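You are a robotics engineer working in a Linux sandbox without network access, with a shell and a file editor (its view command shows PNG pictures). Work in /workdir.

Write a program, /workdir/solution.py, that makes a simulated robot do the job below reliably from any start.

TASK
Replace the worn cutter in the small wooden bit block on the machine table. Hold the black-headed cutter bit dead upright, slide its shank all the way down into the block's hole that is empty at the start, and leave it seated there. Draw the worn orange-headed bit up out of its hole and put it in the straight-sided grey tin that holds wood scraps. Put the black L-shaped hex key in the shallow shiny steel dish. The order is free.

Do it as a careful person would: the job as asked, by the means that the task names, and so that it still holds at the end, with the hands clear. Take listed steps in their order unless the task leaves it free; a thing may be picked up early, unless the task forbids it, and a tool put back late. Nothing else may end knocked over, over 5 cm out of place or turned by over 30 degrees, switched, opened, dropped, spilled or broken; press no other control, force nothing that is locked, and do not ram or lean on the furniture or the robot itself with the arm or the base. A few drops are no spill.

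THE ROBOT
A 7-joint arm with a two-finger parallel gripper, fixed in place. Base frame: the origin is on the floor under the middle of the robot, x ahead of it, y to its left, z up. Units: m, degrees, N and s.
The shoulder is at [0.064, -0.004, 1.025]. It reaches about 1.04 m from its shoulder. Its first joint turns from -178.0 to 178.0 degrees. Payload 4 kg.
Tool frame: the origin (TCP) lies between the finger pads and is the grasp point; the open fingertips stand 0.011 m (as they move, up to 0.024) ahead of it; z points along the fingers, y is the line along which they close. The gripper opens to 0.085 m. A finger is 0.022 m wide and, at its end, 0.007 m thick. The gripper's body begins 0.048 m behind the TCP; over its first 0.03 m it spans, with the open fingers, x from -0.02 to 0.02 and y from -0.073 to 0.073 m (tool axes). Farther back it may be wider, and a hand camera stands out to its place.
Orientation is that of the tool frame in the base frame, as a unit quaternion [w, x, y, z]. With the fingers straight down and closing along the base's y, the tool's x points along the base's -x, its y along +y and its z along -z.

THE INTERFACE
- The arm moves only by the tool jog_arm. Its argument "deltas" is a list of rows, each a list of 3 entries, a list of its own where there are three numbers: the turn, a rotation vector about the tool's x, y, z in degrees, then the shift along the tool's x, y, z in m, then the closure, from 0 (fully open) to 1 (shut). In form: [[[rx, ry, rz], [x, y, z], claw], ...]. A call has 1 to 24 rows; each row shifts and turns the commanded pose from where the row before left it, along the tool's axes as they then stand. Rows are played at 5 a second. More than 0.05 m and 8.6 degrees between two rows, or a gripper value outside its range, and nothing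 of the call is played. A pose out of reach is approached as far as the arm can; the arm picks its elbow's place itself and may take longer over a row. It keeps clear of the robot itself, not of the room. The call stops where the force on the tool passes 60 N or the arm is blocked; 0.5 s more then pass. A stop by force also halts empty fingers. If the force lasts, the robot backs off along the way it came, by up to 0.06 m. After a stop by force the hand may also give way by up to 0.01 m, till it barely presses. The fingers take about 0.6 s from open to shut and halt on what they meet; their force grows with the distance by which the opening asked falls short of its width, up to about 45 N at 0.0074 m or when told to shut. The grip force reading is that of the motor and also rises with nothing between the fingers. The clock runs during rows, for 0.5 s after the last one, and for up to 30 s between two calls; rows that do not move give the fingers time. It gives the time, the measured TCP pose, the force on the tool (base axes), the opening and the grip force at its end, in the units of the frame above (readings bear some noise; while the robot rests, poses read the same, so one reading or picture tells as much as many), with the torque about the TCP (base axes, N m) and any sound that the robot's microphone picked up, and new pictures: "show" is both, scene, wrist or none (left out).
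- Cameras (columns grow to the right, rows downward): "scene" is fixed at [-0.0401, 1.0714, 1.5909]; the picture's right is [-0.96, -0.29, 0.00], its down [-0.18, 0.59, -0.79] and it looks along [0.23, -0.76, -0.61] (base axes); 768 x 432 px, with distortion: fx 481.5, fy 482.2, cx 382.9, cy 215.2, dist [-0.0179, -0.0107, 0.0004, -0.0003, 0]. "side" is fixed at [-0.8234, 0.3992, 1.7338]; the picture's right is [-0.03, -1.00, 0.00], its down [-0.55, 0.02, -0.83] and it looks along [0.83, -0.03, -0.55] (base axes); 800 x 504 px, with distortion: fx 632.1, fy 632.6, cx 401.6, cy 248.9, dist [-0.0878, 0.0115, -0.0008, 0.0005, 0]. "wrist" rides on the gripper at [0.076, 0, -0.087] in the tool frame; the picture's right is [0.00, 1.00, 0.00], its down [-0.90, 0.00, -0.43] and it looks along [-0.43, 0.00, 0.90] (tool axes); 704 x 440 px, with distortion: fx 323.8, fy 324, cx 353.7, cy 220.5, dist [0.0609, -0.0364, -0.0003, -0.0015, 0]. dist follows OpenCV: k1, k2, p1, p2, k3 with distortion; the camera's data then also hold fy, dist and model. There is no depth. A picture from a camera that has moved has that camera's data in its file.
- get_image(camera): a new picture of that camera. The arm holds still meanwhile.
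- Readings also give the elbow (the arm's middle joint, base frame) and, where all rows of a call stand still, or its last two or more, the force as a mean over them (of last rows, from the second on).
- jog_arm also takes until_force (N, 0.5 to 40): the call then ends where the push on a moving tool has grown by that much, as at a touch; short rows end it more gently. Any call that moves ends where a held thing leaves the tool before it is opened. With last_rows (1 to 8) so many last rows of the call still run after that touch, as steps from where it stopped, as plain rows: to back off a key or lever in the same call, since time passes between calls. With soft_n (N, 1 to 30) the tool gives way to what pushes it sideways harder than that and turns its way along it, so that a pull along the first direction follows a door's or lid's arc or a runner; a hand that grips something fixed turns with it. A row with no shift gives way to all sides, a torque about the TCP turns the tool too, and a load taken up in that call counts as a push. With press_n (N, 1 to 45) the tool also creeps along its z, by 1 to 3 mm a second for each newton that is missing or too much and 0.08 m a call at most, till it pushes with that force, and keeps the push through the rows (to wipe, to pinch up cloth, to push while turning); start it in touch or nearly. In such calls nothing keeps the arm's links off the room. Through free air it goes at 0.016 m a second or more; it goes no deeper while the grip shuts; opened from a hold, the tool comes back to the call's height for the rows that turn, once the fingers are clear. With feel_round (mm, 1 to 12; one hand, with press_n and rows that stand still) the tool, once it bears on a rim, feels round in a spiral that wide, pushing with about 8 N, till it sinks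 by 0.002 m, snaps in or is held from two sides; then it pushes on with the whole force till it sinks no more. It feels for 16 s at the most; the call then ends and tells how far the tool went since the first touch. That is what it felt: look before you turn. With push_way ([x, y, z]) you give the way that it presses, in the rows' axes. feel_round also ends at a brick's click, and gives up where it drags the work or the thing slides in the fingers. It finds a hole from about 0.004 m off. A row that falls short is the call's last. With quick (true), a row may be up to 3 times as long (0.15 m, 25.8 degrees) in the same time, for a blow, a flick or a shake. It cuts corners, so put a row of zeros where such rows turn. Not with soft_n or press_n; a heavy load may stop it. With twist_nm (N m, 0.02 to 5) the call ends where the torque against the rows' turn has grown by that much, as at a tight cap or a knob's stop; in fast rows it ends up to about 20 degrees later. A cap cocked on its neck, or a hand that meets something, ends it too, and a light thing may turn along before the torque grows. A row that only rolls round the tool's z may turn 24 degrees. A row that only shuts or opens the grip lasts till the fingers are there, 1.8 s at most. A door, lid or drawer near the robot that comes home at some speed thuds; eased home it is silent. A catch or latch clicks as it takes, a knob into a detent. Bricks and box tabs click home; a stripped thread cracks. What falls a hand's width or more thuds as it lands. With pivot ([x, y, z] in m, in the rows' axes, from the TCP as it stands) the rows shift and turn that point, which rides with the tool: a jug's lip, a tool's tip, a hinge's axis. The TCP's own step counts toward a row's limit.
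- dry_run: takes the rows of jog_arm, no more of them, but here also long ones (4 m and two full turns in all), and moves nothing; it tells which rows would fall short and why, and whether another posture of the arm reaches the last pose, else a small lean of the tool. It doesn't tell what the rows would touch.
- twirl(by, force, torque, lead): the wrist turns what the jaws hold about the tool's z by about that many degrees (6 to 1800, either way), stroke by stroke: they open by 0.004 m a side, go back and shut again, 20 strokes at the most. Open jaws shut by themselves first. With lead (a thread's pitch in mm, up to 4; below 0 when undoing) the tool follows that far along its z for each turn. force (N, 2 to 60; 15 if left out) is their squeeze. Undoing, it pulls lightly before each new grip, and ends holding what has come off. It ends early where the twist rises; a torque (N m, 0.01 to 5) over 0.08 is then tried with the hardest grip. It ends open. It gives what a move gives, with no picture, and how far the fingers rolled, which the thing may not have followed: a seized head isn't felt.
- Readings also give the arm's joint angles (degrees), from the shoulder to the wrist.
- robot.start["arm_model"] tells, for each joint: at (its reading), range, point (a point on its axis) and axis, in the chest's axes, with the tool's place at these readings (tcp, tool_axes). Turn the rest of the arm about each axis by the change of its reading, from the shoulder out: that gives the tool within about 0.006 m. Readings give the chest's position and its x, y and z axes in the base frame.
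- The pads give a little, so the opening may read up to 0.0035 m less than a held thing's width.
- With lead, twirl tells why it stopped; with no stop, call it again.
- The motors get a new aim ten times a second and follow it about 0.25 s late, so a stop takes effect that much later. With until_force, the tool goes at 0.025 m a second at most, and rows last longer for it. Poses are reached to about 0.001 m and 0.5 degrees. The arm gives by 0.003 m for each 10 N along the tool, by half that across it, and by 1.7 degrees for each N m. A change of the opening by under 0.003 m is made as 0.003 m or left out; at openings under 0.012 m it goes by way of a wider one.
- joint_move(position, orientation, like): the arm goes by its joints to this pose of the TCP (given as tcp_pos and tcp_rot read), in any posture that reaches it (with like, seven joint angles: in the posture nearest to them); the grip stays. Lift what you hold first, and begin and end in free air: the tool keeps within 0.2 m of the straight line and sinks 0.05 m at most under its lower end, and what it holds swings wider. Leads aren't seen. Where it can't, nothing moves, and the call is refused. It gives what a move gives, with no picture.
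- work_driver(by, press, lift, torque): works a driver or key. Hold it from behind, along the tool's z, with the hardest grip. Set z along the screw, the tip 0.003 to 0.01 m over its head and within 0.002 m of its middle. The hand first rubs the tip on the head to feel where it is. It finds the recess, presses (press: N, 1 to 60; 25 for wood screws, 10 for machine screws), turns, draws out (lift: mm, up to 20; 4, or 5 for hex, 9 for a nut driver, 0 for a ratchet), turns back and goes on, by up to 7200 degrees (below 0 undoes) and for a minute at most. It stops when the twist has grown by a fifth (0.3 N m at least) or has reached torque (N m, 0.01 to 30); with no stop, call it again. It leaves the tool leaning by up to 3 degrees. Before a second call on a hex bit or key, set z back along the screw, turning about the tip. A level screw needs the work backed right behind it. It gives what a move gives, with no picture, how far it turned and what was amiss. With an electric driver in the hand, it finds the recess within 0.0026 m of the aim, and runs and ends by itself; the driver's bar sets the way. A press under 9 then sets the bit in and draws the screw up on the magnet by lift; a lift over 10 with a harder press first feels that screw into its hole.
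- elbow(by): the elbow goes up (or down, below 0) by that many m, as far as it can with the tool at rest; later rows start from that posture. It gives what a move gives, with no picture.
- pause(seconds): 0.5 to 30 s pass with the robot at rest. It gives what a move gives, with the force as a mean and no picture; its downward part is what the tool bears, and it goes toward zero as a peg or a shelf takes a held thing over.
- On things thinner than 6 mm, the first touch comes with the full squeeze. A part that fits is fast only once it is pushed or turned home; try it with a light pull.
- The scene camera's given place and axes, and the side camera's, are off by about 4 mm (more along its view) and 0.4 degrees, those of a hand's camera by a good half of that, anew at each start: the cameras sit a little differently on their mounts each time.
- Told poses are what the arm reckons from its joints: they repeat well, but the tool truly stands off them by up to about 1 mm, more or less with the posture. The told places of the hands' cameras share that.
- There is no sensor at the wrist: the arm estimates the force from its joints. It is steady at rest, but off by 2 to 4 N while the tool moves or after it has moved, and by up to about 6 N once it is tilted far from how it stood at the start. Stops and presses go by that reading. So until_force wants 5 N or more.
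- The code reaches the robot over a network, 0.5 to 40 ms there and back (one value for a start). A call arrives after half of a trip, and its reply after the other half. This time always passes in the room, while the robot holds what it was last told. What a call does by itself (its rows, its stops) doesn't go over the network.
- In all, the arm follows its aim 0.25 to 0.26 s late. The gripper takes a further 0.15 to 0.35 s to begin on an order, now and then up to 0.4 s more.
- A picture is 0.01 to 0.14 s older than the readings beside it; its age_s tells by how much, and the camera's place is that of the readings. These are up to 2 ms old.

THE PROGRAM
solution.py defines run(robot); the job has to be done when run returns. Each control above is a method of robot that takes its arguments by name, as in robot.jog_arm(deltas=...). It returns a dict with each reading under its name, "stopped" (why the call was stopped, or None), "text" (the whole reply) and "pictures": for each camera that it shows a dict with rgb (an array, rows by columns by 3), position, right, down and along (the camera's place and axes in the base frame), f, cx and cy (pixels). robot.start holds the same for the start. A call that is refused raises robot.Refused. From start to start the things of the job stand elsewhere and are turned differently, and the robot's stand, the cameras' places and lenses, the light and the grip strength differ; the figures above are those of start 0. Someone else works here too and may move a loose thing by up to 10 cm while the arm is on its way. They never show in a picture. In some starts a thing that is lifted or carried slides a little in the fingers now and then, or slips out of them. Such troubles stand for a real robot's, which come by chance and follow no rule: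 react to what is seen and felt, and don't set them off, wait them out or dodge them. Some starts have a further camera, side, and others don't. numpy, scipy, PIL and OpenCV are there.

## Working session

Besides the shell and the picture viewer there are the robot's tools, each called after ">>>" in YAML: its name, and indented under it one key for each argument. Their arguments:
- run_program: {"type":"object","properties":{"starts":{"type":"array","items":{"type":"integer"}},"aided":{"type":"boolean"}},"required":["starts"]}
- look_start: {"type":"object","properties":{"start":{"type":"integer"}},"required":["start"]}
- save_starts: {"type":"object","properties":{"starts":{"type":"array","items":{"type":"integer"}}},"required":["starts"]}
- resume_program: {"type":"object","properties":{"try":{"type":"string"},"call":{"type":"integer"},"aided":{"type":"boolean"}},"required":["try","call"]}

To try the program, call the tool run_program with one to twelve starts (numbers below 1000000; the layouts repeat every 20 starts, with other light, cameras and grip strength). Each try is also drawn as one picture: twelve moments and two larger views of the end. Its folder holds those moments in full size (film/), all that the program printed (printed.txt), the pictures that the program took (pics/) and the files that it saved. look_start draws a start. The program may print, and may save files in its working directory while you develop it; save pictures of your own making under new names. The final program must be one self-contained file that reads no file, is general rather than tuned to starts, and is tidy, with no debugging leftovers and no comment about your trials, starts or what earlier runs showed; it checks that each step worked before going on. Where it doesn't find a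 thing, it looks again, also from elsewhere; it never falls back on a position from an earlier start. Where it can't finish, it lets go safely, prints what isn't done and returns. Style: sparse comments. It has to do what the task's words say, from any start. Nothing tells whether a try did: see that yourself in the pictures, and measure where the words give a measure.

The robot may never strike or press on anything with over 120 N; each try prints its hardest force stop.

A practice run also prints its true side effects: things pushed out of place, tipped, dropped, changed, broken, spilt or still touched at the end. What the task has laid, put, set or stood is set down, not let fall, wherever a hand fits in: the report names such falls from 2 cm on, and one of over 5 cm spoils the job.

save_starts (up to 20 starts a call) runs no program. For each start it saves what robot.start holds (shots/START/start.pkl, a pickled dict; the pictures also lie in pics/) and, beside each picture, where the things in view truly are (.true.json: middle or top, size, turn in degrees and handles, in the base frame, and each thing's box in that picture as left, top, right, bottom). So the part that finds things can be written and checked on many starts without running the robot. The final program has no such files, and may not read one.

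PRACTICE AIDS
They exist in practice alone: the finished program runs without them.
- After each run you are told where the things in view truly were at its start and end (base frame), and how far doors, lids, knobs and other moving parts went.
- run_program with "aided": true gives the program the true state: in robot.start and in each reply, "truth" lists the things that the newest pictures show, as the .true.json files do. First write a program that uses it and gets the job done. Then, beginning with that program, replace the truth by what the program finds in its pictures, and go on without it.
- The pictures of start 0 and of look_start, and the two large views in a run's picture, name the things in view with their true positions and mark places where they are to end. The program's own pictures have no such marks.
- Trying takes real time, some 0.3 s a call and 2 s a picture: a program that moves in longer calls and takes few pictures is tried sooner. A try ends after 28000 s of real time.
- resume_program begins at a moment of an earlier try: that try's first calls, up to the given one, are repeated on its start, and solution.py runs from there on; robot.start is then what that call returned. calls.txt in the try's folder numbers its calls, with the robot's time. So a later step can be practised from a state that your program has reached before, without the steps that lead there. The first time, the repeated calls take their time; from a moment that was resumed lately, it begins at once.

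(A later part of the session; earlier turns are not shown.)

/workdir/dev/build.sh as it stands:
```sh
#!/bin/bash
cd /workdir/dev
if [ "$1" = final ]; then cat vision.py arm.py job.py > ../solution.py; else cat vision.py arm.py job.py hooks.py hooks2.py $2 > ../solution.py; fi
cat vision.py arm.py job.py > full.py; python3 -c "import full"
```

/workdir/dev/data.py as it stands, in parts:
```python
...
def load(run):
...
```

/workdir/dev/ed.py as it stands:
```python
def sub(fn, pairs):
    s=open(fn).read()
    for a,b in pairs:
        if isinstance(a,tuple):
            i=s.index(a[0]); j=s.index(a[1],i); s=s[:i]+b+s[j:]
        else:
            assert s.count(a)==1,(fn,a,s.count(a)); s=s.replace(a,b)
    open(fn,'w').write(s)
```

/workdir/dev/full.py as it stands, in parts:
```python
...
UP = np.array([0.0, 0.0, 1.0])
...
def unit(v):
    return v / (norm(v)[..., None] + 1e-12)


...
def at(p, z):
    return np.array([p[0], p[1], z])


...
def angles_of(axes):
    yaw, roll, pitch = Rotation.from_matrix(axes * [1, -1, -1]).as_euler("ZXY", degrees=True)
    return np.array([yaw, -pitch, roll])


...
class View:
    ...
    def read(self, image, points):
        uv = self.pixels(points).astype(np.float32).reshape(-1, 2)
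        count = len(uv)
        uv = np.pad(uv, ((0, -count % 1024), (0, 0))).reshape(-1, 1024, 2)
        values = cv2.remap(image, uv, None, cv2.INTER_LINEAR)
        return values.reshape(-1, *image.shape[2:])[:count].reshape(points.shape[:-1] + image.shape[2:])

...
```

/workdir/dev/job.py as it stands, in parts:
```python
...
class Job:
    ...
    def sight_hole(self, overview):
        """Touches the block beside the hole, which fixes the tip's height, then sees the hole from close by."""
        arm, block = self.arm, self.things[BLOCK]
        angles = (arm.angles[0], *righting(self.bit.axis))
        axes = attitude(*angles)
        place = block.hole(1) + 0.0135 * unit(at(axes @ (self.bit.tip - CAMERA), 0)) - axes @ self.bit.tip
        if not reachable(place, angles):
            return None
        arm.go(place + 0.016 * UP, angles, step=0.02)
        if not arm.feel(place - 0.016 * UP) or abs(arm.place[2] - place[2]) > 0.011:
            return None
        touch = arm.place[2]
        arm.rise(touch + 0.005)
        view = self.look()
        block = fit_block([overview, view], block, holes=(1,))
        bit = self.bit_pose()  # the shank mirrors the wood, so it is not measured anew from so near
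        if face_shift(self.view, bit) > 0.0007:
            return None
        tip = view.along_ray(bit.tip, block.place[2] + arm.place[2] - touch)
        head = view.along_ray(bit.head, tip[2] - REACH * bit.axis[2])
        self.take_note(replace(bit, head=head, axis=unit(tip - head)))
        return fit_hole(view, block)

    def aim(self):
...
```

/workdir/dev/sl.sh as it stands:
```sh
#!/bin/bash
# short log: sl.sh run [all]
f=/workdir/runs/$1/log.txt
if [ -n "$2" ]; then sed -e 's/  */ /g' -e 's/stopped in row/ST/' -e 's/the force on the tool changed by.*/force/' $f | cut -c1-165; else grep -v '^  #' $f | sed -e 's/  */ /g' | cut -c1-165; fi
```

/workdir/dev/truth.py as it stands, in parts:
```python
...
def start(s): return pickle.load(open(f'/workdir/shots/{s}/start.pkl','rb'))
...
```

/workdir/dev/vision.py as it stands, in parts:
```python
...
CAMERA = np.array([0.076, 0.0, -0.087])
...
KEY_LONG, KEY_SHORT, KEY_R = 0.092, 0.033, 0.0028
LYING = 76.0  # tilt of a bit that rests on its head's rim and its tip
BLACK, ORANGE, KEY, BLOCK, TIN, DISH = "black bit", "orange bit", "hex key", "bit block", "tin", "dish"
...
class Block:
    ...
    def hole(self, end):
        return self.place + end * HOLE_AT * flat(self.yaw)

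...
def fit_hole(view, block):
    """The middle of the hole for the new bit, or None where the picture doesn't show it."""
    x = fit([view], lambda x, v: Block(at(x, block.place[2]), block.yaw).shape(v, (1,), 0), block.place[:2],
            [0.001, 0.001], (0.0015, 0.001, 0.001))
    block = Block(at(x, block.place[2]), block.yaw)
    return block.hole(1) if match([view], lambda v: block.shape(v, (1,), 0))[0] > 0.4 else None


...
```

>>> run_program:
  starts: [16,17,18,19,12,4]
  aided: true

```text
start 16: the program ran to its end; ended at 267 s after 146 calls; force stops 0; side effects: none; picture: runs/018_start16/film.png
truly, at the start (base frame, m): right-turning cup bit middle [0.538, 0.054, 0.927], turned 136.0 degrees; right hole of the bit block top [0.47, 0.161, 0.906], turned -90.0 degrees; left-turning cup bit middle [0.47, 0.241, 0.933], turned -90.0 degrees; scrap tin middle [0.502, 0.367, 0.935], turned -48.0 degrees; hex key middle [0.369, 0.008, 0.902], turned -101.0 degrees; screw dish middle [0.523, -0.213, 0.918], turned -160.0 degrees; bit block middle [0.47, 0.201, 0.916], turned -90.0 degrees; scrap block middle [0.515, 0.346, 0.91], turned -128.0 degrees; scrap block middle [0.502, 0.367, 0.91], turned -136.0 degrees; scrap block middle [0.489, 0.387, 0.91], turned -144.0 degrees
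truly, at the end (base frame, m): right-turning cup bit middle [0.47, 0.161, 0.933], turned 151.0 degrees; right hole of the bit block top [0.47, 0.161, 0.906], turned -90.0 degrees; left-turning cup bit middle [0.515, 0.379, 0.921], turned -76.0 degrees; scrap tin middle [0.502, 0.367, 0.935], turned -48.0 degrees; hex key middle [0.526, -0.208, 0.906], turned -30.0 degrees; screw dish middle [0.523, -0.213, 0.918], turned -160.0 degrees; hinge arm middle [0.647, -0.178, 0.94], turned to -0.0 degrees (shut 0.0, open 100.0); hinge arm middle [0.647, -0.26, 0.94], turned to -0.0 degrees (shut 0.0, open 100.0); cup hinge middle [0.665, -0.177, 0.91], turned -88.0 degrees; cup hinge middle [0.665, -0.261, 0.91], turned -93.0 degrees; hinge arm middle [0.725, -0.178, 0.94], turned to -0.0 degrees (shut 0.0, open 100.0); hinge arm middle [0.725, -0.261, 0.94], turned to -0.0 degrees (shut 0.0, open 100.0); cup hinge middle [0.743, -0.177, 0.91], turned -86.0 degrees; cup hinge middle [0.743, -0.261, 0.91], turned -90.0 degrees; hinge tray middle [0.755, -0.219, 0.914], turned -90.0 degrees; hinge arm middle [0.803, -0.177, 0.94], turned to -0.0 degrees (shut 0.0, open 100.0)
truly, parts that move: hinge arm turns from 0 (shut) to 100 (open) degrees: -0 at the start, -0 to -0 on the way, -0 at the end; hinge arm turns from 0 (shut) to 100 (open) degrees: -0 at the start, -0 to -0 on the way, -0 at the end; hinge arm turns from 0 (shut) to 100 (open) degrees: -0 at the start, -0 to -0 on the way, -0 at the end; drill head slides from 0 (shut) to 192 (open) mm: -0 at the start, -0 to -0 on the way, -0 at the end; drill bit turns from 0 (shut) to 360 (open) degrees: 0 at the start, 0 to 0 on the way, 0 at the end; hinge arm turns from 0 (shut) to 100 (open) degrees: -0 at the start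, -0 to -0 on the way, -0 at the end; pressure knob turns from 0 (shut) to 180 (open) degrees: 120 at the start, 120 to 120 on the way, 120 at the end; air valve lever turns from 0 (shut) to 90 (open) degrees: 90 at the start, 90 to 90 on the way, 90 at the end
trouble: stopped in row 7: the held thing left the tool; the commanded pose is 
trouble: stopped in row 7: the held thing left the tool; the commanded pose is 
Done: the new bit is seated, the worn bit is in the tin and the hex key is in the dish.

start 17: the program ran to its end; ended at 248 s after 137 calls; force stops 0; side effects: none; picture: runs/018_start17/film.png
truly, at the start (base frame, m): right-turning cup bit middle [0.438, 0.199, 0.927], turned -14.0 degrees; right hole of the bit block top [0.36, 0.21, 0.906], turned -90.0 degrees; left-turning cup bit middle [0.36, 0.29, 0.933], turned -90.0 degrees; scrap tin middle [0.389, 0.447, 0.935], turned 110.0 degrees; hex key middle [0.349, -0.021, 0.902], turned -12.0 degrees; screw dish middle [0.401, -0.263, 0.918], turned -174.0 degrees; hinge arm middle [0.537, -0.129, 0.94], turned to -0.0 degrees (shut 0.0, open 100.0); hinge arm middle [0.537, -0.211, 0.94], turned to -0.0 degrees (shut 0.0, open 100.0); cup hinge middle [0.555, -0.128, 0.91], turned -88.0 degrees; cup hinge middle [0.555, -0.212, 0.91], turned -93.0 degrees; hinge arm middle [0.615, -0.129, 0.94], turned to -0.0 degrees (shut 0.0, open 100.0); hinge arm middle [0.615, -0.212, 0.94], turned to -0.0 degrees (shut 0.0, open 100.0); cup hinge middle [0.633, -0.128, 0.91], turned -86.0 degrees; cup hinge middle [0.633, -0.212, 0.91], turned -90.0 degrees; hinge tray middle [0.645, -0.17, 0.914], turned -90.0 degrees; hinge arm middle [0.693, -0.128, 0.94], turned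 to -0.0 degrees (shut 0.0, open 100.0)
truly, at the end (base frame, m): right-turning cup bit middle [0.36, 0.21, 0.933], turned -8.0 degrees; right hole of the bit block top [0.36, 0.21, 0.906], turned -90.0 degrees; left-turning cup bit middle [0.386, 0.461, 0.915], turned -88.0 degrees; scrap tin middle [0.389, 0.447, 0.935], turned 110.0 degrees; hex key middle [0.4, -0.271, 0.906], turned -15.0 degrees; screw dish middle [0.401, -0.263, 0.918], turned -174.0 degrees; hinge arm middle [0.537, -0.211, 0.94], turned to -0.0 degrees (shut 0.0, open 100.0); hinge arm middle [0.537, -0.129, 0.94], turned to -0.0 degrees (shut 0.0, open 100.0); cup hinge middle [0.555, -0.212, 0.91], turned -93.0 degrees; cup hinge middle [0.555, -0.128, 0.91], turned -88.0 degrees; hinge arm middle [0.615, -0.212, 0.94], turned to -0.0 degrees (shut 0.0, open 100.0); hinge arm middle [0.615, -0.129, 0.94], turned to -0.0 degrees (shut 0.0, open 100.0); cup hinge middle [0.633, -0.212, 0.91], turned -90.0 degrees; hinge tray middle [0.645, -0.17, 0.914], turned -90.0 degrees; cup hinge middle [0.633, -0.128, 0.91], turned -86.0 degrees; hinge arm middle [0.693, -0.213, 0.94], turned to -0.0 degrees (shut 0.0, open 100.0)
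truly, parts that move: hinge arm turns from 0 (shut) to 100 (open) degrees: -0 at the start, -0 to -0 on the way, -0 at the end; hinge arm turns from 0 (shut) to 100 (open) degrees: -0 at the start, -0 to -0 on the way, -0 at the end; hinge arm turns from 0 (shut) to 100 (open) degrees: -0 at the start, -0 to -0 on the way, -0 at the end; hinge arm turns from 0 (shut) to 100 (open) degrees: -0 at the start, -0 to -0 on the way, -0 at the end; hinge arm turns from 0 (shut) to 100 (open) degrees: -0 at the start, -0 to -0 on the way, -0 at the end; hinge arm turns from 0 (shut) to 100 (open) degrees: -0 at the start, -0 to -0 on the way, -0 at the end; hinge arm turns from 0 (shut) to 100 (open) degrees: -0 at the start, -0 to -0 on the way, -0 at the end; mains switch turns from 0 (shut) to 90 (open) degrees: 90 at the start, 90 to 90 on the way, 90 at the end
trouble: the hex key isn't where it was
trouble: stopped in row 6: the held thing left the tool; the commanded pose is 
Done: the new bit is seated, the worn bit is in the tin and the hex key is in the dish.

start 18: the program ran to its end; ended at 200 s after 108 calls; force stops 0; side effects: none; picture: runs/018_start18/film.png
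truly, at the start (base frame, m): right-turning cup bit middle [0.576, -0.026, 0.927], turned -49.0 degrees; right hole of the bit block top [0.47, 0.122, 0.906], turned -90.0 degrees; left-turning cup bit middle [0.47, 0.202, 0.933], turned -90.0 degrees; scrap tin middle [0.525, 0.467, 0.935], turned -62.0 degrees; hex key middle [0.486, -0.088, 0.902], turned -177.0 degrees; screw dish middle [0.504, -0.264, 0.918], turned 19.0 degrees; bit block middle [0.47, 0.162, 0.916], turned -90.0 degrees; scrap block middle [0.533, 0.444, 0.91], turned -142.0 degrees; scrap block middle [0.525, 0.467, 0.91], turned -150.0 degrees; scrap block middle [0.517, 0.49, 0.91], turned -158.0 degrees
truly, at the end (base frame, m): right-turning cup bit middle [0.471, 0.123, 0.933], turned -30.0 degrees; right hole of the bit block top [0.471, 0.122, 0.906], turned -90.0 degrees; left-turning cup bit middle [0.522, 0.463, 0.921], turned -103.0 degrees; scrap tin middle [0.525, 0.467, 0.935], turned -62.0 degrees; hex key middle [0.504, -0.262, 0.906], turned 149.0 degrees; screw dish middle [0.504, -0.264, 0.918], turned 19.0 degrees; hinge arm middle [0.647, -0.217, 0.94], turned to -0.0 degrees (shut 0.0, open 100.0); hinge arm middle [0.647, -0.299, 0.94], turned to -0.0 degrees (shut 0.0, open 100.0); cup hinge middle [0.665, -0.216, 0.91], turned -88.0 degrees; cup hinge middle [0.665, -0.3, 0.91], turned -93.0 degrees; hinge arm middle [0.725, -0.217, 0.94], turned to -0.0 degrees (shut 0.0, open 100.0); hinge arm middle [0.725, -0.3, 0.94], turned to -0.0 degrees (shut 0.0, open 100.0); cup hinge middle [0.743, -0.216, 0.91], turned -86.0 degrees; cup hinge middle [0.743, -0.3, 0.91], turned -90.0 degrees; hinge tray middle [0.755, -0.258, 0.914], turned -90.0 degrees; hinge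 arm middle [0.803, -0.216, 0.94], turned to -0.0 degrees (shut 0.0, open 100.0)
truly, parts that move: hinge arm turns from 0 (shut) to 100 (open) degrees: -0 at the start, -0 to -0 on the way, -0 at the end; hinge arm turns from 0 (shut) to 100 (open) degrees: -0 at the start, -0 to -0 on the way, -0 at the end; hinge arm turns from 0 (shut) to 100 (open) degrees: -0 at the start, -0 to -0 on the way, -0 at the end; hinge arm turns from 0 (shut) to 100 (open) degrees: -0 at the start, -0 to -0 on the way, -0 at the end; air valve lever turns from 0 (shut) to 90 (open) degrees: 90 at the start, 90 to 90 on the way, 90 at the end; hinge arm turns from 0 (shut) to 100 (open) degrees: -0 at the start, -0 to -0 on the way, -0 at the end; mains switch turns from 0 (shut) to 90 (open) degrees: 90 at the start, 90 to 90 on the way, 90 at the end; emergency stop button slides from 0 (shut) to 12 (open) mm: 0 at the start, 0 to 0 on the way, 0 at the end
Done: the new bit is seated, the worn bit is in the tin and the hex key is in the dish.

start 19: the program ran to its end; ended at 201 s after 108 calls; force stops 0; side effects: none; picture: runs/018_start19/film.png
truly, at the start (base frame, m): right-turning cup bit middle [0.463, 0.112, 0.927], turned 145.0 degrees; right hole of the bit block top [0.385, 0.26, 0.906], turned -90.0 degrees; left-turning cup bit middle [0.385, 0.34, 0.933], turned -90.0 degrees; scrap tin middle [0.347, 0.47, 0.935], turned 174.0 degrees; hex key middle [0.391, 0.063, 0.902], turned -115.0 degrees; screw dish middle [0.421, -0.153, 0.918], turned -26.0 degrees; bit block middle [0.385, 0.3, 0.916], turned -90.0 degrees; scrap block middle [0.324, 0.477, 0.91], turned 94.0 degrees; scrap block middle [0.347, 0.47, 0.91], turned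 86.0 degrees; scrap block middle [0.371, 0.463, 0.91], turned 78.0 degrees
truly, at the end (base frame, m): right-turning cup bit middle [0.386, 0.261, 0.933], turned 165.0 degrees; right hole of the bit block top [0.385, 0.26, 0.906], turned -90.0 degrees; left-turning cup bit middle [0.348, 0.469, 0.921], turned -35.0 degrees; scrap tin middle [0.347, 0.47, 0.935], turned 174.0 degrees; hex key middle [0.421, -0.153, 0.906], turned 165.0 degrees; screw dish middle [0.421, -0.153, 0.918], turned -26.0 degrees; hinge arm middle [0.562, -0.161, 0.94], turned to -0.0 degrees (shut 0.0, open 100.0); hinge arm middle [0.562, -0.079, 0.94], turned to -0.0 degrees (shut 0.0, open 100.0); cup hinge middle [0.58, -0.162, 0.91], turned -93.0 degrees; cup hinge middle [0.58, -0.078, 0.91], turned -88.0 degrees; hinge arm middle [0.64, -0.162, 0.94], turned to -0.0 degrees (shut 0.0, open 100.0); hinge arm middle [0.64, -0.079, 0.94], turned to -0.0 degrees (shut 0.0, open 100.0); cup hinge middle [0.658, -0.162, 0.91], turned -90.0 degrees; cup hinge middle [0.658, -0.078, 0.91], turned -86.0 degrees; hinge tray middle [0.67, -0.12, 0.914], turned -90.0 degrees; hinge arm middle [0.718, -0.163, 0.94], turned to -0.0 degrees (shut 0.0, open 100.0)
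truly, parts that move: hinge arm turns from 0 (shut) to 100 (open) degrees: -0 at the start, -0 to -0 on the way, -0 at the end; hinge arm turns from 0 (shut) to 100 (open) degrees: -0 at the start, -0 to -0 on the way, -0 at the end; hinge arm turns from 0 (shut) to 100 (open) degrees: -0 at the start, -0 to -0 on the way, -0 at the end; hinge arm turns from 0 (shut) to 100 (open) degrees: -0 at the start, -0 to -0 on the way, -0 at the end; hinge arm turns from 0 (shut) to 100 (open) degrees: -0 at the start, -0 to -0 on the way, -0 at the end; gauge needle turns from 0 (shut) to 270 (open) degrees: 162 at the start, 162 to 162 on the way, 162 at the end; hinge arm turns from 0 (shut) to 100 (open) degrees: -0 at the start, -0 to -0 on the way, -0 at the end; drill head slides from 0 (shut) to 192 (open) mm: -0 at the start, -0 to -0 on the way, -0 at the end
Done: the new bit is seated, the worn bit is in the tin and the hex key is in the dish.

start 12: the program ran to its end; ended at 198 s after 111 calls; force stops 0; side effects: none; picture: runs/018_start12/film.png
truly, at the start (base frame, m): right-turning cup bit middle [0.452, 0.528, 0.927], turned 35.0 degrees; right hole of the bit block top [0.3, 0.506, 0.906], turned -45.0 degrees; left-turning cup bit middle [0.244, 0.562, 0.933], turned -45.0 degrees; scrap tin middle [0.095, 0.688, 0.935], turned -1.0 degrees; hex key middle [0.496, 0.331, 0.902], turned -102.0 degrees; screw dish middle [0.59, 0.23, 0.918], turned -45.0 degrees; bit block middle [0.272, 0.534, 0.916], turned -45.0 degrees; hinge arm middle [0.665, 0.391, 0.94], turned to -0.0 degrees (shut 0.0, open 100.0); cup hinge middle [0.677, 0.405, 0.91], turned -43.0 degrees; hinge arm middle [0.723, 0.333, 0.94], turned to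 -0.0 degrees (shut 0.0, open 100.0)
truly, at the end (base frame, m): right-turning cup bit middle [0.3, 0.507, 0.933], turned 50.0 degrees; right hole of the bit block top [0.3, 0.506, 0.906], turned -45.0 degrees; left-turning cup bit middle [0.112, 0.693, 0.915], turned -132.0 degrees; scrap tin middle [0.095, 0.688, 0.935], turned -1.0 degrees; hex key middle [0.59, 0.232, 0.906], turned -150.0 degrees; screw dish middle [0.59, 0.23, 0.918], turned -45.0 degrees; hinge arm middle [0.723, 0.333, 0.94], turned to -0.0 degrees (shut 0.0, open 100.0); hinge arm middle [0.665, 0.391, 0.94], turned to -0.0 degrees (shut 0.0, open 100.0); cup hinge middle [0.737, 0.345, 0.91], turned -48.0 degrees; cup hinge middle [0.677, 0.405, 0.91], turned -43.0 degrees; hinge arm middle [0.779, 0.388, 0.94], turned to -0.0 degrees (shut 0.0, open 100.0); hinge arm middle [0.72, 0.446, 0.94], turned to -0.0 degrees (shut 0.0, open 100.0); cup hinge middle [0.792, 0.401, 0.91], turned -45.0 degrees; cup hinge middle [0.732, 0.46, 0.91], turned -41.0 degrees; hinge tray middle [0.771, 0.439, 0.914], turned -45.0 degrees; drill bit middle [0.845, -0.003, 1.119], turned to 0.0 degrees (shut 0.0, open 360.0)
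truly, parts that move: hinge arm turns from 0 (shut) to 100 (open) degrees: -0 at the start, -0 to -0 on the way, -0 at the end; hinge arm turns from 0 (shut) to 100 (open) degrees: -0 at the start, -0 to -0 on the way, -0 at the end; third depth wheel turns from 0 (shut) to 180 (open) degrees: 180 at the start, 180 to 180 on the way, 180 at the end; drill head slides from 0 (shut) to 192 (open) mm: -0 at the start, -0 to -0 on the way, -0 at the end; drill bit turns from 0 (shut) to 360 (open) degrees: 0 at the start, 0 to 0 on the way, 0 at the end; hinge arm turns from 0 (shut) to 100 (open) degrees: -0 at the start, -0 to -0 on the way, -0 at the end; emergency stop button slides from 0 (shut) to 12 (open) mm: 0 at the start, 0 to 0 on the way, 0 at the end; drill head switch turns from 0 (shut) to 90 (open) degrees: 0 at the start, 0 to 0 on the way, 0 at the end
Done: the new bit is seated, the worn bit is in the tin and the hex key is in the dish.

start 4: the program ran to its end; ended at 222 s after 120 calls; force stops 0; side effects: none; picture: runs/018_start4/film.png
truly, at the start (base frame, m): right-turning cup bit middle [0.461, -0.011, 0.927], turned -20.0 degrees; right hole of the bit block top [0.47, 0.167, 0.906], turned -90.0 degrees; left-turning cup bit middle [0.47, 0.247, 0.933], turned -90.0 degrees; scrap tin middle [0.41, 0.369, 0.935], turned 165.0 degrees; hex key middle [0.462, 0.071, 0.902], turned 37.0 degrees; screw dish middle [0.44, -0.209, 0.918], turned -168.0 degrees; bit block middle [0.47, 0.207, 0.916], turned -90.0 degrees; scrap block middle [0.432, 0.359, 0.91], turned 69.0 degrees; scrap block middle [0.41, 0.369, 0.91], turned 77.0 degrees; scrap block middle [0.388, 0.379, 0.91], turned 85.0 degrees
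truly, at the end (base frame, m): right-turning cup bit middle [0.47, 0.167, 0.933], turned 0.0 degrees; right hole of the bit block top [0.47, 0.167, 0.906], turned -90.0 degrees; left-turning cup bit middle [0.413, 0.381, 0.921], turned -56.0 degrees; scrap tin middle [0.41, 0.369, 0.935], turned 165.0 degrees; hex key middle [0.441, -0.215, 0.906], turned -31.0 degrees; screw dish middle [0.44, -0.209, 0.918], turned -168.0 degrees; hinge arm middle [0.647, -0.172, 0.94], turned to -0.0 degrees (shut 0.0, open 100.0); hinge arm middle [0.647, -0.254, 0.94], turned to -0.0 degrees (shut 0.0, open 100.0); cup hinge middle [0.665, -0.171, 0.91], turned -88.0 degrees; cup hinge middle [0.665, -0.255, 0.91], turned -93.0 degrees; hinge arm middle [0.725, -0.172, 0.94], turned to -0.0 degrees (shut 0.0, open 100.0); hinge arm middle [0.725, -0.255, 0.94], turned to -0.0 degrees (shut 0.0, open 100.0); cup hinge middle [0.743, -0.171, 0.91], turned -86.0 degrees; cup hinge middle [0.743, -0.255, 0.91], turned -90.0 degrees; hinge tray middle [0.755, -0.213, 0.914], turned -90.0 degrees; hinge arm middle [0.803, -0.171, 0.94], turned to -0.0 degrees (shut 0.0, open 100.0)
truly, parts that move: hinge arm turns from 0 (shut) to 100 (open) degrees: -0 at the start, -0 to -0 on the way, -0 at the end; hinge arm turns from 0 (shut) to 100 (open) degrees: -0 at the start, -0 to -0 on the way, -0 at the end; hinge arm turns from 0 (shut) to 100 (open) degrees: -0 at the start, -0 to -0 on the way, -0 at the end; drill head slides from 0 (shut) to 192 (open) mm: -0 at the start, -0 to -0 on the way, -0 at the end; mains switch turns from 0 (shut) to 90 (open) degrees: 90 at the start, 90 to 90 on the way, 90 at the end; air valve lever turns from 0 (shut) to 90 (open) degrees: 90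 at the start, 90 to 90 on the way, 90 at the end; emergency stop button slides from 0 (shut) to 12 (open) mm: 0 at the start, 0 to 0 on the way, 0 at the end; hinge arm turns from 0 (shut) to 100 (open) degrees: -0 at the start, -0 to -0 on the way, -0 at the end
rim
Done: the new bit is seated, the worn bit is in the tin and the hex key is in the dish.
```

```bash
cd /workdir/dev
./build.sh final; ./sl.sh 018_start4 | grep -A22 -m1 measure_bit | grep -v '^find\|^aim'; awk 'length>120{print FILENAME": "FNR": "length}' vision.py arm.py job.py; python3 -m pyflakes ../solution.py 2>&1 | head; wc -l ../solution.py
```

```text
measure_bit () -> Bit[0.4532 0.1586 0.9977] h74 t0.9 s0.75 3.2s
 in tool [0.8 0.6 8. ] [-0.7 -0.6] tip [ 1.4 0.1 56.5]
 truth right-turning cup bit [0.458, 0.161, 0.964] 5.0 1
sight_hole (.) -> [0.4715 0.1671 0.9304] 0.1s
 in tool [-1.1 0.7 10.5] [-1.5 -0.6] tip [ 0.1 0.2 58.9]
 tip-hole [ 0.2 -0.3 5.8]
 tip-hole [ 0.4 -0.1 0.7]
 tip-hole [ 0.1 0.1 -0.7]
push_in ([0.4715 0.1671 0.9304]) -> False 0.0s
 truth right-turning cup bit [0.452, 0.161, 0.977] 0.0 1
measure_bit () -> Bit[0.4543 0.1606 0.9987] h-155 t0.8 s0.72 3.3s
 in tool [0.8 0.9 8.4] [-0.6 -0.5] tip [ 1.4 0.4 56.9]
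 truth right-turning cup bit [0.457, 0.163, 0.964] 0.0 0
sight_hole (.) -> [0.4713 0.1667 0.93 ] 0.1s
 in tool [-0.9 0.9 10.6] [-1.4 -0.5] tip [ 0.2 0.5 59. ]
 tip-hole [0.4 0.5 6.2]
 tip-hole [ 0.2 -0.4 2. ]
 tip-hole [-0.6 -0.3 -8.7]
 tip-hole [ -0.5 -0. -25.8]
python3.13: No module named pyflakes
1433 ../solution.py
```

```bash
cd /workdir/dev && cat > t18.py <<'E'
import re,glob,pickle,numpy as np,os
from full import *
NB,NH='right-turning cup bit','right hole of the bit block'
R=[]
for d in sorted(glob.glob('../runs/0[12]*')):
    if int(os.path.basename(d)[:3])<16 or not os.path.exists(d+'/log.pkl'): continue
    log=open(d+'/log.txt').read(); L=pickle.load(open(d+'/log.pkl','rb'))
    m=re.search(r'tip-hole \[([^\]]*)\]\npush_in \(\[[^\]]*\]\) -> True',log)
    if not m: continue
    est=np.array(m[1].split(),float); k=int(re.findall(r'look\[(\d+)\]',log[:m.start()])[-1])
    e=L[k]; T={t['name']:t for t in L[k+1]['truth'] or []}
    if NH not in T or NB not in T: continue
    off=(np.array(T[NB]['centre'])-T[NH]['top'])*1000-est; off[2]=0
    lean=angles_of(e['R'])[1]; cam=unit(at(e['R'][:,0] if lean<40 else -e['R'][:,2],0))
    R.append((lean,off@cam,off@np.cross(UP,cam))); print(os.path.basename(d),np.round(R[-1],1))
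R=np.array(R)
for s in (R[:,0]<40,R[:,0]>40): print(s.sum(),R[s].mean(0).round(2),R[s].std(0).round(2))
E
python3 t18.py
```

```text
016_start3 [-0.6  1.3 -0.2]
017_start11 [-0.4  0.5 -0.1]
017_start14 [76.2  1.1 -0.6]
017_start15 [80.   1.7 -0.2]
017_start5 [76.4  1.3  0.4]
017_start7 [-0.5  0.9 -0. ]
017_start8 [76.3  0.6  0.7]
018_start12 [-0.4  0.4  0.3]
018_start16 [-0.8  0.8  0.5]
018_start17 [ 0.3  0.7 -0.2]
018_start18 [-0.3 -0.2  0.6]
018_start19 [0.1 1.3 0.1]
018_start4 [-0.6  0.5 -0.2]
9 [-0.35  0.68  0.08] [0.34 0.44 0.3 ]
4 [7.723e+01 1.150e+00 6.000e-02] [1.61 0.4  0.51]
```

```bash
cd /workdir/dev && python3 - <<'E'
from ed import sub
sub('job.py',[("""        place = block.hole(1) + 0.0135 * unit(at(axes @ (self.bit.tip - CAMERA), 0)) - axes @ self.bit.tip
""","""        away = unit(at(axes @ (self.bit.tip - CAMERA), 0))
        place = block.hole(1) + 0.0135 * away - axes @ self.bit.tip
"""),
("        return fit_hole(view, block)\n","        hole = fit_hole(view, block)\n        return None if hole is None else hole + SLANT_BIAS * away\n")])
sub('vision.py',[("LYING = 76.0","SLANT_BIAS = 0.0008  # seen aslant, hole and tip appear this much nearer to each other than they are\nLYING = 76.0")])
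E
sed -i 's/appear this much nearer to each other than they are/appear this much farther apart than they are/' vision.py
./build.sh dev
```

```text
(no output)
```

>>> run_program:
  starts: [40,21,22,26,30,33]
  aided: true

```text
start 40: the program ran to its end; ended at 218 s after 118 calls; force stops 0; side effects: none; picture: runs/019_start40/film.png
truly, at the start (base frame, m): right-turning cup bit middle [0.344, 0.423, 0.927], turned 2.0 degrees; right hole of the bit block top [0.231, 0.504, 0.906], turned -45.0 degrees; left-turning cup bit middle [0.175, 0.561, 0.933], turned -45.0 degrees; scrap tin middle [0.05, 0.647, 0.935], turned -64.0 degrees; hex key middle [0.481, 0.404, 0.902], turned 149.0 degrees; screw dish middle [0.46, 0.209, 0.918], turned 104.0 degrees; bit block middle [0.203, 0.532, 0.916], turned -45.0 degrees; scrap block middle [0.057, 0.624, 0.91], turned -144.0 degrees; scrap block middle [0.05, 0.647, 0.91], turned -152.0 degrees; scrap block middle [0.043, 0.67, 0.91], turned -160.0 degrees
truly, at the end (base frame, m): right-turning cup bit middle [0.231, 0.503, 0.933], turned 17.0 degrees; right hole of the bit block top [0.231, 0.504, 0.906], turned -45.0 degrees; left-turning cup bit middle [0.05, 0.645, 0.921], turned -69.0 degrees; scrap tin middle [0.05, 0.647, 0.935], turned -64.0 degrees; hex key middle [0.458, 0.211, 0.906], turned -165.0 degrees; screw dish middle [0.46, 0.209, 0.918], turned 104.0 degrees; hinge arm middle [0.596, 0.39, 0.94], turned to -0.0 degrees (shut 0.0, open 100.0); hinge arm middle [0.654, 0.331, 0.94], turned to -0.0 degrees (shut 0.0, open 100.0); cup hinge middle [0.608, 0.403, 0.91], turned -43.0 degrees; cup hinge middle [0.668, 0.344, 0.91], turned -48.0 degrees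; hinge arm middle [0.651, 0.444, 0.94], turned to -0.0 degrees (shut 0.0, open 100.0); hinge arm middle [0.71, 0.386, 0.94], turned to -0.0 degrees (shut 0.0, open 100.0); cup hinge middle [0.663, 0.458, 0.91], turned -41.0 degrees; cup hinge middle [0.723, 0.399, 0.91], turned -45.0 degrees; drill bit middle [0.775, -0.003, 1.119], turned to 0.0 degrees (shut 0.0, open 360.0); hinge tray middle [0.701, 0.437, 0.914], turned -45.0 degrees
truly, parts that move: hinge arm turns from 0 (shut) to 100 (open) degrees: -0 at the start, -0 to -0 on the way, -0 at the end; hinge arm turns from 0 (shut) to 100 (open) degrees: -0 at the start, -0 to -0 on the way, -0 at the end; hinge arm turns from 0 (shut) to 100 (open) degrees: -0 at the start, -0 to -0 on the way, -0 at the end; drill head slides from 0 (shut) to 192 (open) mm: -0 at the start, -0 to -0 on the way, -0 at the end; drill bit turns from 0 (shut) to 360 (open) degrees: 0 at the start, 0 to 0 on the way, 0 at the end; hinge arm turns from 0 (shut) to 100 (open) degrees: -0 at the start, -0 to -0 on the way, -0 at the end; gauge needle turns from 0 (shut) to 270 (open) degrees: 162 at the start, 162 to 162 on the way, 162 at the end; emergency stop button slides from 0 (shut) to 12 (open) mm: 0 at the start, 0 to 0 on the way, 0 at the end
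trouble: the hex key isn't where it was
Done: the new bit is seated, the worn bit is in the tin and the hex key is in the dish.

start 21: the program ran to its end; ended at 294 s after 149 calls; force stops 0; side effects: none; picture: runs/019_start21/film.png
truly, at the start (base frame, m): right-turning cup bit middle [0.394, 0.314, 0.927], turned 127.0 degrees; right hole of the bit block top [0.288, 0.447, 0.906], turned -45.0 degrees; left-turning cup bit middle [0.232, 0.504, 0.933], turned -45.0 degrees; scrap tin middle [0.061, 0.689, 0.935], turned -74.0 degrees; hex key middle [0.449, 0.384, 0.902], turned 165.0 degrees; screw dish middle [0.495, 0.174, 0.918], turned -41.0 degrees
truly, at the end (base frame, m): right-turning cup bit middle [0.288, 0.448, 0.933], turned 153.0 degrees; right hole of the bit block top [0.288, 0.447, 0.906], turned -45.0 degrees; left-turning cup bit middle [0.062, 0.679, 0.926], turned -8.0 degrees; scrap tin middle [0.061, 0.689, 0.935], turned -74.0 degrees; hex key middle [0.495, 0.169, 0.906], turned -164.0 degrees; screw dish middle [0.495, 0.174, 0.918], turned -41.0 degrees; hinge arm middle [0.653, 0.333, 0.94], turned to -0.0 degrees (shut 0.0, open 100.0); hinge arm middle [0.711, 0.274, 0.94], turned to -0.0 degrees (shut 0.0, open 100.0); cup hinge middle [0.665, 0.346, 0.91], turned -43.0 degrees; cup hinge middle [0.725, 0.287, 0.91], turned -48.0 degrees; hinge arm middle [0.708, 0.387, 0.94], turned to -0.0 degrees (shut 0.0, open 100.0); hinge arm middle [0.767, 0.329, 0.94], turned to -0.0 degrees (shut 0.0, open 100.0); cup hinge middle [0.72, 0.401, 0.91], turned -41.0 degrees; cup hinge middle [0.78, 0.342, 0.91], turned -45.0 degrees; hinge tray middle [0.759, 0.38, 0.914], turned -45.0 degrees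; bit block middle [0.26, 0.475, 0.916], turned -45.0 degrees
truly, parts that move: drill head slides from 0 (shut) to 192 (open) mm: -0 at the start, -0 to -0 on the way, -0 at the end; drill bit turns from 0 (shut) to 360 (open) degrees: 0 at the start, 0 to 0 on the way, 0 at the end; hinge arm turns from 0 (shut) to 100 (open) degrees: -0 at the start, -0 to -0 on the way, -0 at the end; hinge arm turns from 0 (shut) to 100 (open) degrees: -0 at the start, -0 to -0 on the way, -0 at the end; hinge arm turns from 0 (shut) to 100 (open) degrees: -0 at the start, -0 to -0 on the way, -0 at the end; emergency stop button slides from 0 (shut) to 12 (open) mm: 0 at the start, 0 to 0 on the way, 0 at the end; motor start button slides from 0 (shut) to 5 (open) mm: -0 at the start, -0 to -0 on the way, -0 at the end; motor stop button slides from 0 (shut) to 5 (open) mm: -0 at the start, -0 to -0 on the way, -0 at the end
trouble: stopped in row 9: the held thing left the tool; the commanded pose is 
trouble: stopped in row 7: the held thing left the tool; the commanded pose is 
Done: the new bit is seated, the worn bit is in the tin and the hex key is in the dish.

start 22: the program ran to its end; ended at 205 s after 111 calls; force stops 0; side effects: none; picture: runs/019_start22/film.png
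truly, at the start (base frame, m): right-turning cup bit middle [0.448, 0.237, 0.927], turned 127.0 degrees; right hole of the bit block top [0.52, 0.225, 0.906], turned -90.0 degrees; left-turning cup bit middle [0.52, 0.305, 0.933], turned -90.0 degrees; scrap tin middle [0.511, 0.624, 0.935], turned -28.0 degrees; hex key middle [0.638, -0.042, 0.902], turned 89.0 degrees; screw dish middle [0.489, -0.109, 0.918], turned 10.0 degrees; bit block middle [0.52, 0.265, 0.916], turned -90.0 degrees; hinge arm middle [0.697, -0.114, 0.94], turned to -0.0 degrees (shut 0.0, open 100.0)
truly, at the end (base frame, m): right-turning cup bit middle [0.519, 0.224, 0.933], turned 122.0 degrees; right hole of the bit block top [0.52, 0.225, 0.906], turned -90.0 degrees; left-turning cup bit middle [0.507, 0.617, 0.921], turned -26.0 degrees; scrap tin middle [0.51, 0.621, 0.935], turned -28.0 degrees; hex key middle [0.487, -0.107, 0.906], turned 164.0 degrees; screw dish middle [0.489, -0.109, 0.918], turned 10.0 degrees; hinge arm middle [0.697, -0.114, 0.94], turned to -0.0 degrees (shut 0.0, open 100.0); hinge arm middle [0.697, -0.196, 0.94], turned to -0.0 degrees (shut 0.0, open 100.0); cup hinge middle [0.715, -0.113, 0.91], turned -88.0 degrees; cup hinge middle [0.715, -0.197, 0.91], turned -93.0 degrees; hinge arm middle [0.775, -0.114, 0.94], turned to -0.0 degrees (shut 0.0, open 100.0); hinge arm middle [0.775, -0.197, 0.94], turned to -0.0 degrees (shut 0.0, open 100.0); cup hinge middle [0.793, -0.113, 0.91], turned -86.0 degrees; cup hinge middle [0.793, -0.197, 0.91], turned -90.0 degrees; hinge tray middle [0.805, -0.155, 0.914], turned -90.0 degrees; bit block middle [0.52, 0.265, 0.916], turned -90.0 degrees
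truly, parts that move: hinge arm turns from 0 (shut) to 100 (open) degrees: -0 at the start, -0 to -0 on the way, -0 at the end; drill head slides from 0 (shut) to 192 (open) mm: -0 at the start, -0 to -0 on the way, -0 at the end; hinge arm turns from 0 (shut) to 100 (open) degrees: -0 at the start, -0 to -0 on the way, -0 at the end; hinge arm turns from 0 (shut) to 100 (open) degrees: -0 at the start, -0 to -0 on the way, -0 at the end; hinge arm turns from 0 (shut) to 100 (open) degrees: -0 at the start, -0 to -0 on the way, -0 at the end; hinge arm turns from 0 (shut) to 100 (open) degrees: -0 at the start, -0 to -0 on the way, -0 at the end; emergency stop button slides from 0 (shut) to 12 (open) mm: 0 at the start, 0 to 0 on the way, 0 at the end; bore button slides from 0 (shut) to 5 (open) mm: -0 at the start, -0 to -0 on the way, -0 at the end
Done: the new bit is seated, the worn bit is in the tin and the hex key is in the dish.

start 26: the program ran to its end; ended at 253 s after 120 calls; force stops 0; side effects: none; picture: runs/019_start26/film.png
truly, at the start (base frame, m): right-turning cup bit middle [0.422, 0.028, 0.927], turned 146.0 degrees; right hole of the bit block top [0.42, 0.156, 0.906], turned -90.0 degrees; left-turning cup bit middle [0.42, 0.236, 0.933], turned -90.0 degrees; scrap tin middle [0.369, 0.44, 0.935], turned -139.0 degrees; hex key middle [0.365, 0.002, 0.902], turned 94.0 degrees; screw dish middle [0.407, -0.215, 0.918], turned -117.0 degrees; bit block middle [0.42, 0.196, 0.916], turned -90.0 degrees; scrap block middle [0.348, 0.427, 0.91], turned 141.0 degrees; scrap block middle [0.369, 0.44, 0.91], turned 133.0 degrees
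truly, at the end (base frame, m): right-turning cup bit middle [0.42, 0.156, 0.933], turned -27.0 degrees; right hole of the bit block top [0.42, 0.156, 0.906], turned -90.0 degrees; left-turning cup bit middle [0.345, 0.438, 0.921], turned 175.0 degrees; scrap tin middle [0.369, 0.44, 0.935], turned -139.0 degrees; hex key middle [0.405, -0.217, 0.906], turned -30.0 degrees; screw dish middle [0.407, -0.215, 0.918], turned -117.0 degrees; hinge arm middle [0.597, -0.183, 0.94], turned to -0.0 degrees (shut 0.0, open 100.0); hinge arm middle [0.597, -0.265, 0.94], turned to -0.0 degrees (shut 0.0, open 100.0); cup hinge middle [0.615, -0.182, 0.91], turned -88.0 degrees; cup hinge middle [0.615, -0.266, 0.91], turned -93.0 degrees; hinge arm middle [0.675, -0.183, 0.94], turned to -0.0 degrees (shut 0.0, open 100.0); hinge arm middle [0.675, -0.266, 0.94], turned to -0.0 degrees (shut 0.0, open 100.0); cup hinge middle [0.693, -0.182, 0.91], turned -86.0 degrees; cup hinge middle [0.693, -0.266, 0.91], turned -90.0 degrees; hinge tray middle [0.705, -0.224, 0.914], turned -90.0 degrees; hinge arm middle [0.753, -0.182, 0.94], turned to -0.0 degrees (shut 0.0, open 100.0)
truly, parts that move: hinge arm turns from 0 (shut) to 100 (open) degrees: -0 at the start, -0 to -0 on the way, -0 at the end; hinge arm turns from 0 (shut) to 100 (open) degrees: -0 at the start, -0 to -0 on the way, -0 at the end; hinge arm turns from 0 (shut) to 100 (open) degrees: -0 at the start, -0 to -0 on the way, -0 at the end; air valve lever turns from 0 (shut) to 90 (open) degrees: 90 at the start, 90 to 90 on the way, 90 at the end; hinge arm turns from 0 (shut) to 100 (open) degrees: -0 at the start, -0 to -0 on the way, -0 at the end; drill head slides from 0 (shut) to 192 (open) mm: -0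 at the start, -0 to -0 on the way, -0 at the end; drill bit turns from 0 (shut) to 360 (open) degrees: 0 at the start, 0 to 0 on the way, 0 at the end; pressure knob turns from 0 (shut) to 180 (open) degrees: 120 at the start, 120 to 120 on the way, 120 at the end
trouble: the black bit isn't where it was
Done: the new bit is seated, the worn bit is in the tin and the hex key is in the dish.

start 30: the program ran to its end; ended at 395 s after 189 calls; force stops 0; side effects: none; picture: runs/019_start30/film.png
truly, at the start (base frame, m): right-turning cup bit middle [0.268, 0.059, 0.927], turned -155.0 degrees; right hole of the bit block top [0.37, 0.209, 0.906], turned -90.0 degrees; left-turning cup bit middle [0.37, 0.289, 0.933], turned -90.0 degrees; scrap tin middle [0.413, 0.475, 0.935], turned -17.0 degrees; hex key middle [0.459, 0.152, 0.902], turned -111.0 degrees; screw dish middle [0.397, -0.157, 0.918], turned 57.0 degrees; hinge arm middle [0.547, -0.13, 0.94], turned to -0.0 degrees (shut 0.0, open 100.0); cup hinge middle [0.565, -0.129, 0.91], turned -88.0 degrees; hinge arm middle [0.547, -0.212, 0.94], turned to -0.0 degrees (shut 0.0, open 100.0); hinge arm middle [0.625, -0.13, 0.94], turned to -0.0 degrees (shut 0.0, open 100.0); cup hinge middle [0.565, -0.213, 0.91], turned -93.0 degrees; bit block middle [0.37, 0.249, 0.916], turned -90.0 degrees; hinge arm middle [0.625, -0.213, 0.94], turned to -0.0 degrees (shut 0.0, open 100.0); cup hinge middle [0.643, -0.129, 0.91], turned -86.0 degrees; hinge tray middle [0.655, -0.171, 0.914], turned -90.0 degrees; bored door panel middle [0.64, 0.134, 0.909], turned -89.0 degrees
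truly, at the end (base frame, m): right-turning cup bit middle [0.37, 0.21, 0.933], turned 58.0 degrees; right hole of the bit block top [0.37, 0.209, 0.906], turned -90.0 degrees; left-turning cup bit middle [0.397, 0.478, 0.915], turned 122.0 degrees; scrap tin middle [0.413, 0.475, 0.935], turned -17.0 degrees; hex key middle [0.397, -0.157, 0.906], turned 165.0 degrees; screw dish middle [0.397, -0.158, 0.918], turned 58.0 degrees; hinge arm middle [0.547, -0.13, 0.94], turned to -0.0 degrees (shut 0.0, open 100.0); hinge arm middle [0.547, -0.212, 0.94], turned to -0.0 degrees (shut 0.0, open 100.0); cup hinge middle [0.565, -0.129, 0.91], turned -88.0 degrees; cup hinge middle [0.565, -0.213, 0.91], turned -93.0 degrees; hinge arm middle [0.625, -0.13, 0.94], turned to -0.0 degrees (shut 0.0, open 100.0); hinge arm middle [0.625, -0.213, 0.94], turned to -0.0 degrees (shut 0.0, open 100.0); cup hinge middle [0.643, -0.129, 0.91], turned -86.0 degrees; cup hinge middle [0.643, -0.213, 0.91], turned -90.0 degrees; hinge tray middle [0.655, -0.171, 0.914], turned -90.0 degrees; hinge arm middle [0.703, -0.129, 0.94], turned to -0.0 degrees (shut 0.0, open 100.0)
truly, parts that move: hinge arm turns from 0 (shut) to 100 (open) degrees: -0 at the start, -0 to -0 on the way, -0 at the end; hinge arm turns from 0 (shut) to 100 (open) degrees: -0 at the start, -0 to -0 on the way, -0 at the end; hinge arm turns from 0 (shut) to 100 (open) degrees: -0 at the start, -0 to -0 on the way, -0 at the end; hinge arm turns from 0 (shut) to 100 (open) degrees: -0 at the start, -0 to -0 on the way, -0 at the end; drill head slides from 0 (shut) to 192 (open) mm: -0 at the start, -0 to -0 on the way, -0 at the end; third depth wheel turns from 0 (shut) to 180 (open) degrees: 180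 at the start, 180 to 180 on the way, 180 at the end; air valve lever turns from 0 (shut) to 90 (open) degrees: 90 at the start, 90 to 90 on the way, 90 at the end; pressure knob turns from 0 (shut) to 180 (open) degrees: 120 at the start, 120 to 120 on the way, 120 at the end
trouble: the black bit isn't where it was
trouble: stopped in row 15: the held thing left the tool; the commanded pose is
trouble: the black bit met something on its way down
trouble: stopped in row 10: the held thing left the tool; the commanded pose is
Done: the new bit is seated, the worn bit is in the tin and the hex key is in the dish.

start 33: the program ran to its end; ended at 194 s after 111 calls; force stops 0; side effects: none; picture: runs/019_start33/film.png
truly, at the start (base frame, m): right-turning cup bit middle [0.531, 0.36, 0.927], turned -28.0 degrees; right hole of the bit block top [0.329, 0.477, 0.906], turned -45.0 degrees; left-turning cup bit middle [0.273, 0.533, 0.933], turned -45.0 degrees; scrap tin middle [0.231, 0.675, 0.935], turned 137.0 degrees; hex key middle [0.308, 0.359, 0.902], turned -42.0 degrees; screw dish middle [0.607, 0.251, 0.918], turned -43.0 degrees; bit block middle [0.301, 0.505, 0.916], turned -45.0 degrees; scrap block middle [0.246, 0.656, 0.91], turned 41.0 degrees; scrap block middle [0.231, 0.675, 0.91], turned 49.0 degrees
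truly, at the end (base frame, m): right-turning cup bit middle [0.328, 0.476, 0.933], turned -8.0 degrees; right hole of the bit block top [0.329, 0.477, 0.906], turned -45.0 degrees; left-turning cup bit middle [0.222, 0.66, 0.921], turned 0.0 degrees; scrap tin middle [0.231, 0.673, 0.935], turned 136.0 degrees; hex key middle [0.608, 0.253, 0.906], turned -150.0 degrees; screw dish middle [0.607, 0.251, 0.918], turned -43.0 degrees; hinge arm middle [0.694, 0.362, 0.94], turned to -0.0 degrees (shut 0.0, open 100.0); hinge arm middle [0.752, 0.304, 0.94], turned to -0.0 degrees (shut 0.0, open 100.0); cup hinge middle [0.706, 0.376, 0.91], turned -43.0 degrees; cup hinge middle [0.766, 0.316, 0.91], turned -48.0 degrees; hinge arm middle [0.749, 0.417, 0.94], turned to -0.0 degrees (shut 0.0, open 100.0); hinge arm middle [0.808, 0.359, 0.94], turned to -0.0 degrees (shut 0.0, open 100.0); cup hinge middle [0.761, 0.431, 0.91], turned -41.0 degrees; cup hinge middle [0.821, 0.372, 0.91], turned -45.0 degrees; hinge tray middle [0.8, 0.41, 0.914], turned -45.0 degrees; hinge arm middle [0.803, 0.474, 0.94], turned to -0.0 degrees (shut 0.0, open 100.0)
truly, parts that move: drill head slides from 0 (shut) to 192 (open) mm: -0 at the start, -0 to -0 on the way, -0 at the end; drill bit turns from 0 (shut) to 360 (open) degrees: 0 at the start, 0 to 0 on the way, 0 at the end; hinge arm turns from 0 (shut) to 100 (open) degrees: -0 at the start, -0 to -0 on the way, -0 at the end; hinge arm turns from 0 (shut) to 100 (open) degrees: -0 at the start, -0 to -0 on the way, -0 at the end; hinge arm turns from 0 (shut) to 100 (open) degrees: -0 at the start, -0 to -0 on the way, -0 at the end; first head switch turns from 0 (shut) to 90 (open) degrees: 90 at the start, 90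 to 90 on the way, 90 at the end; second head switch turns from 0 (shut) to 90 (open) degrees: 90 at the start, 90 to 90 on the way, 90 at the end; emergency stop button slides from 0 (shut) to 12 (open) mm: 0 at the start, 0 to 0 on the way, 0 at the end
Done: the new bit is seated, the worn bit is in the tin and the hex key is in the dish.
```

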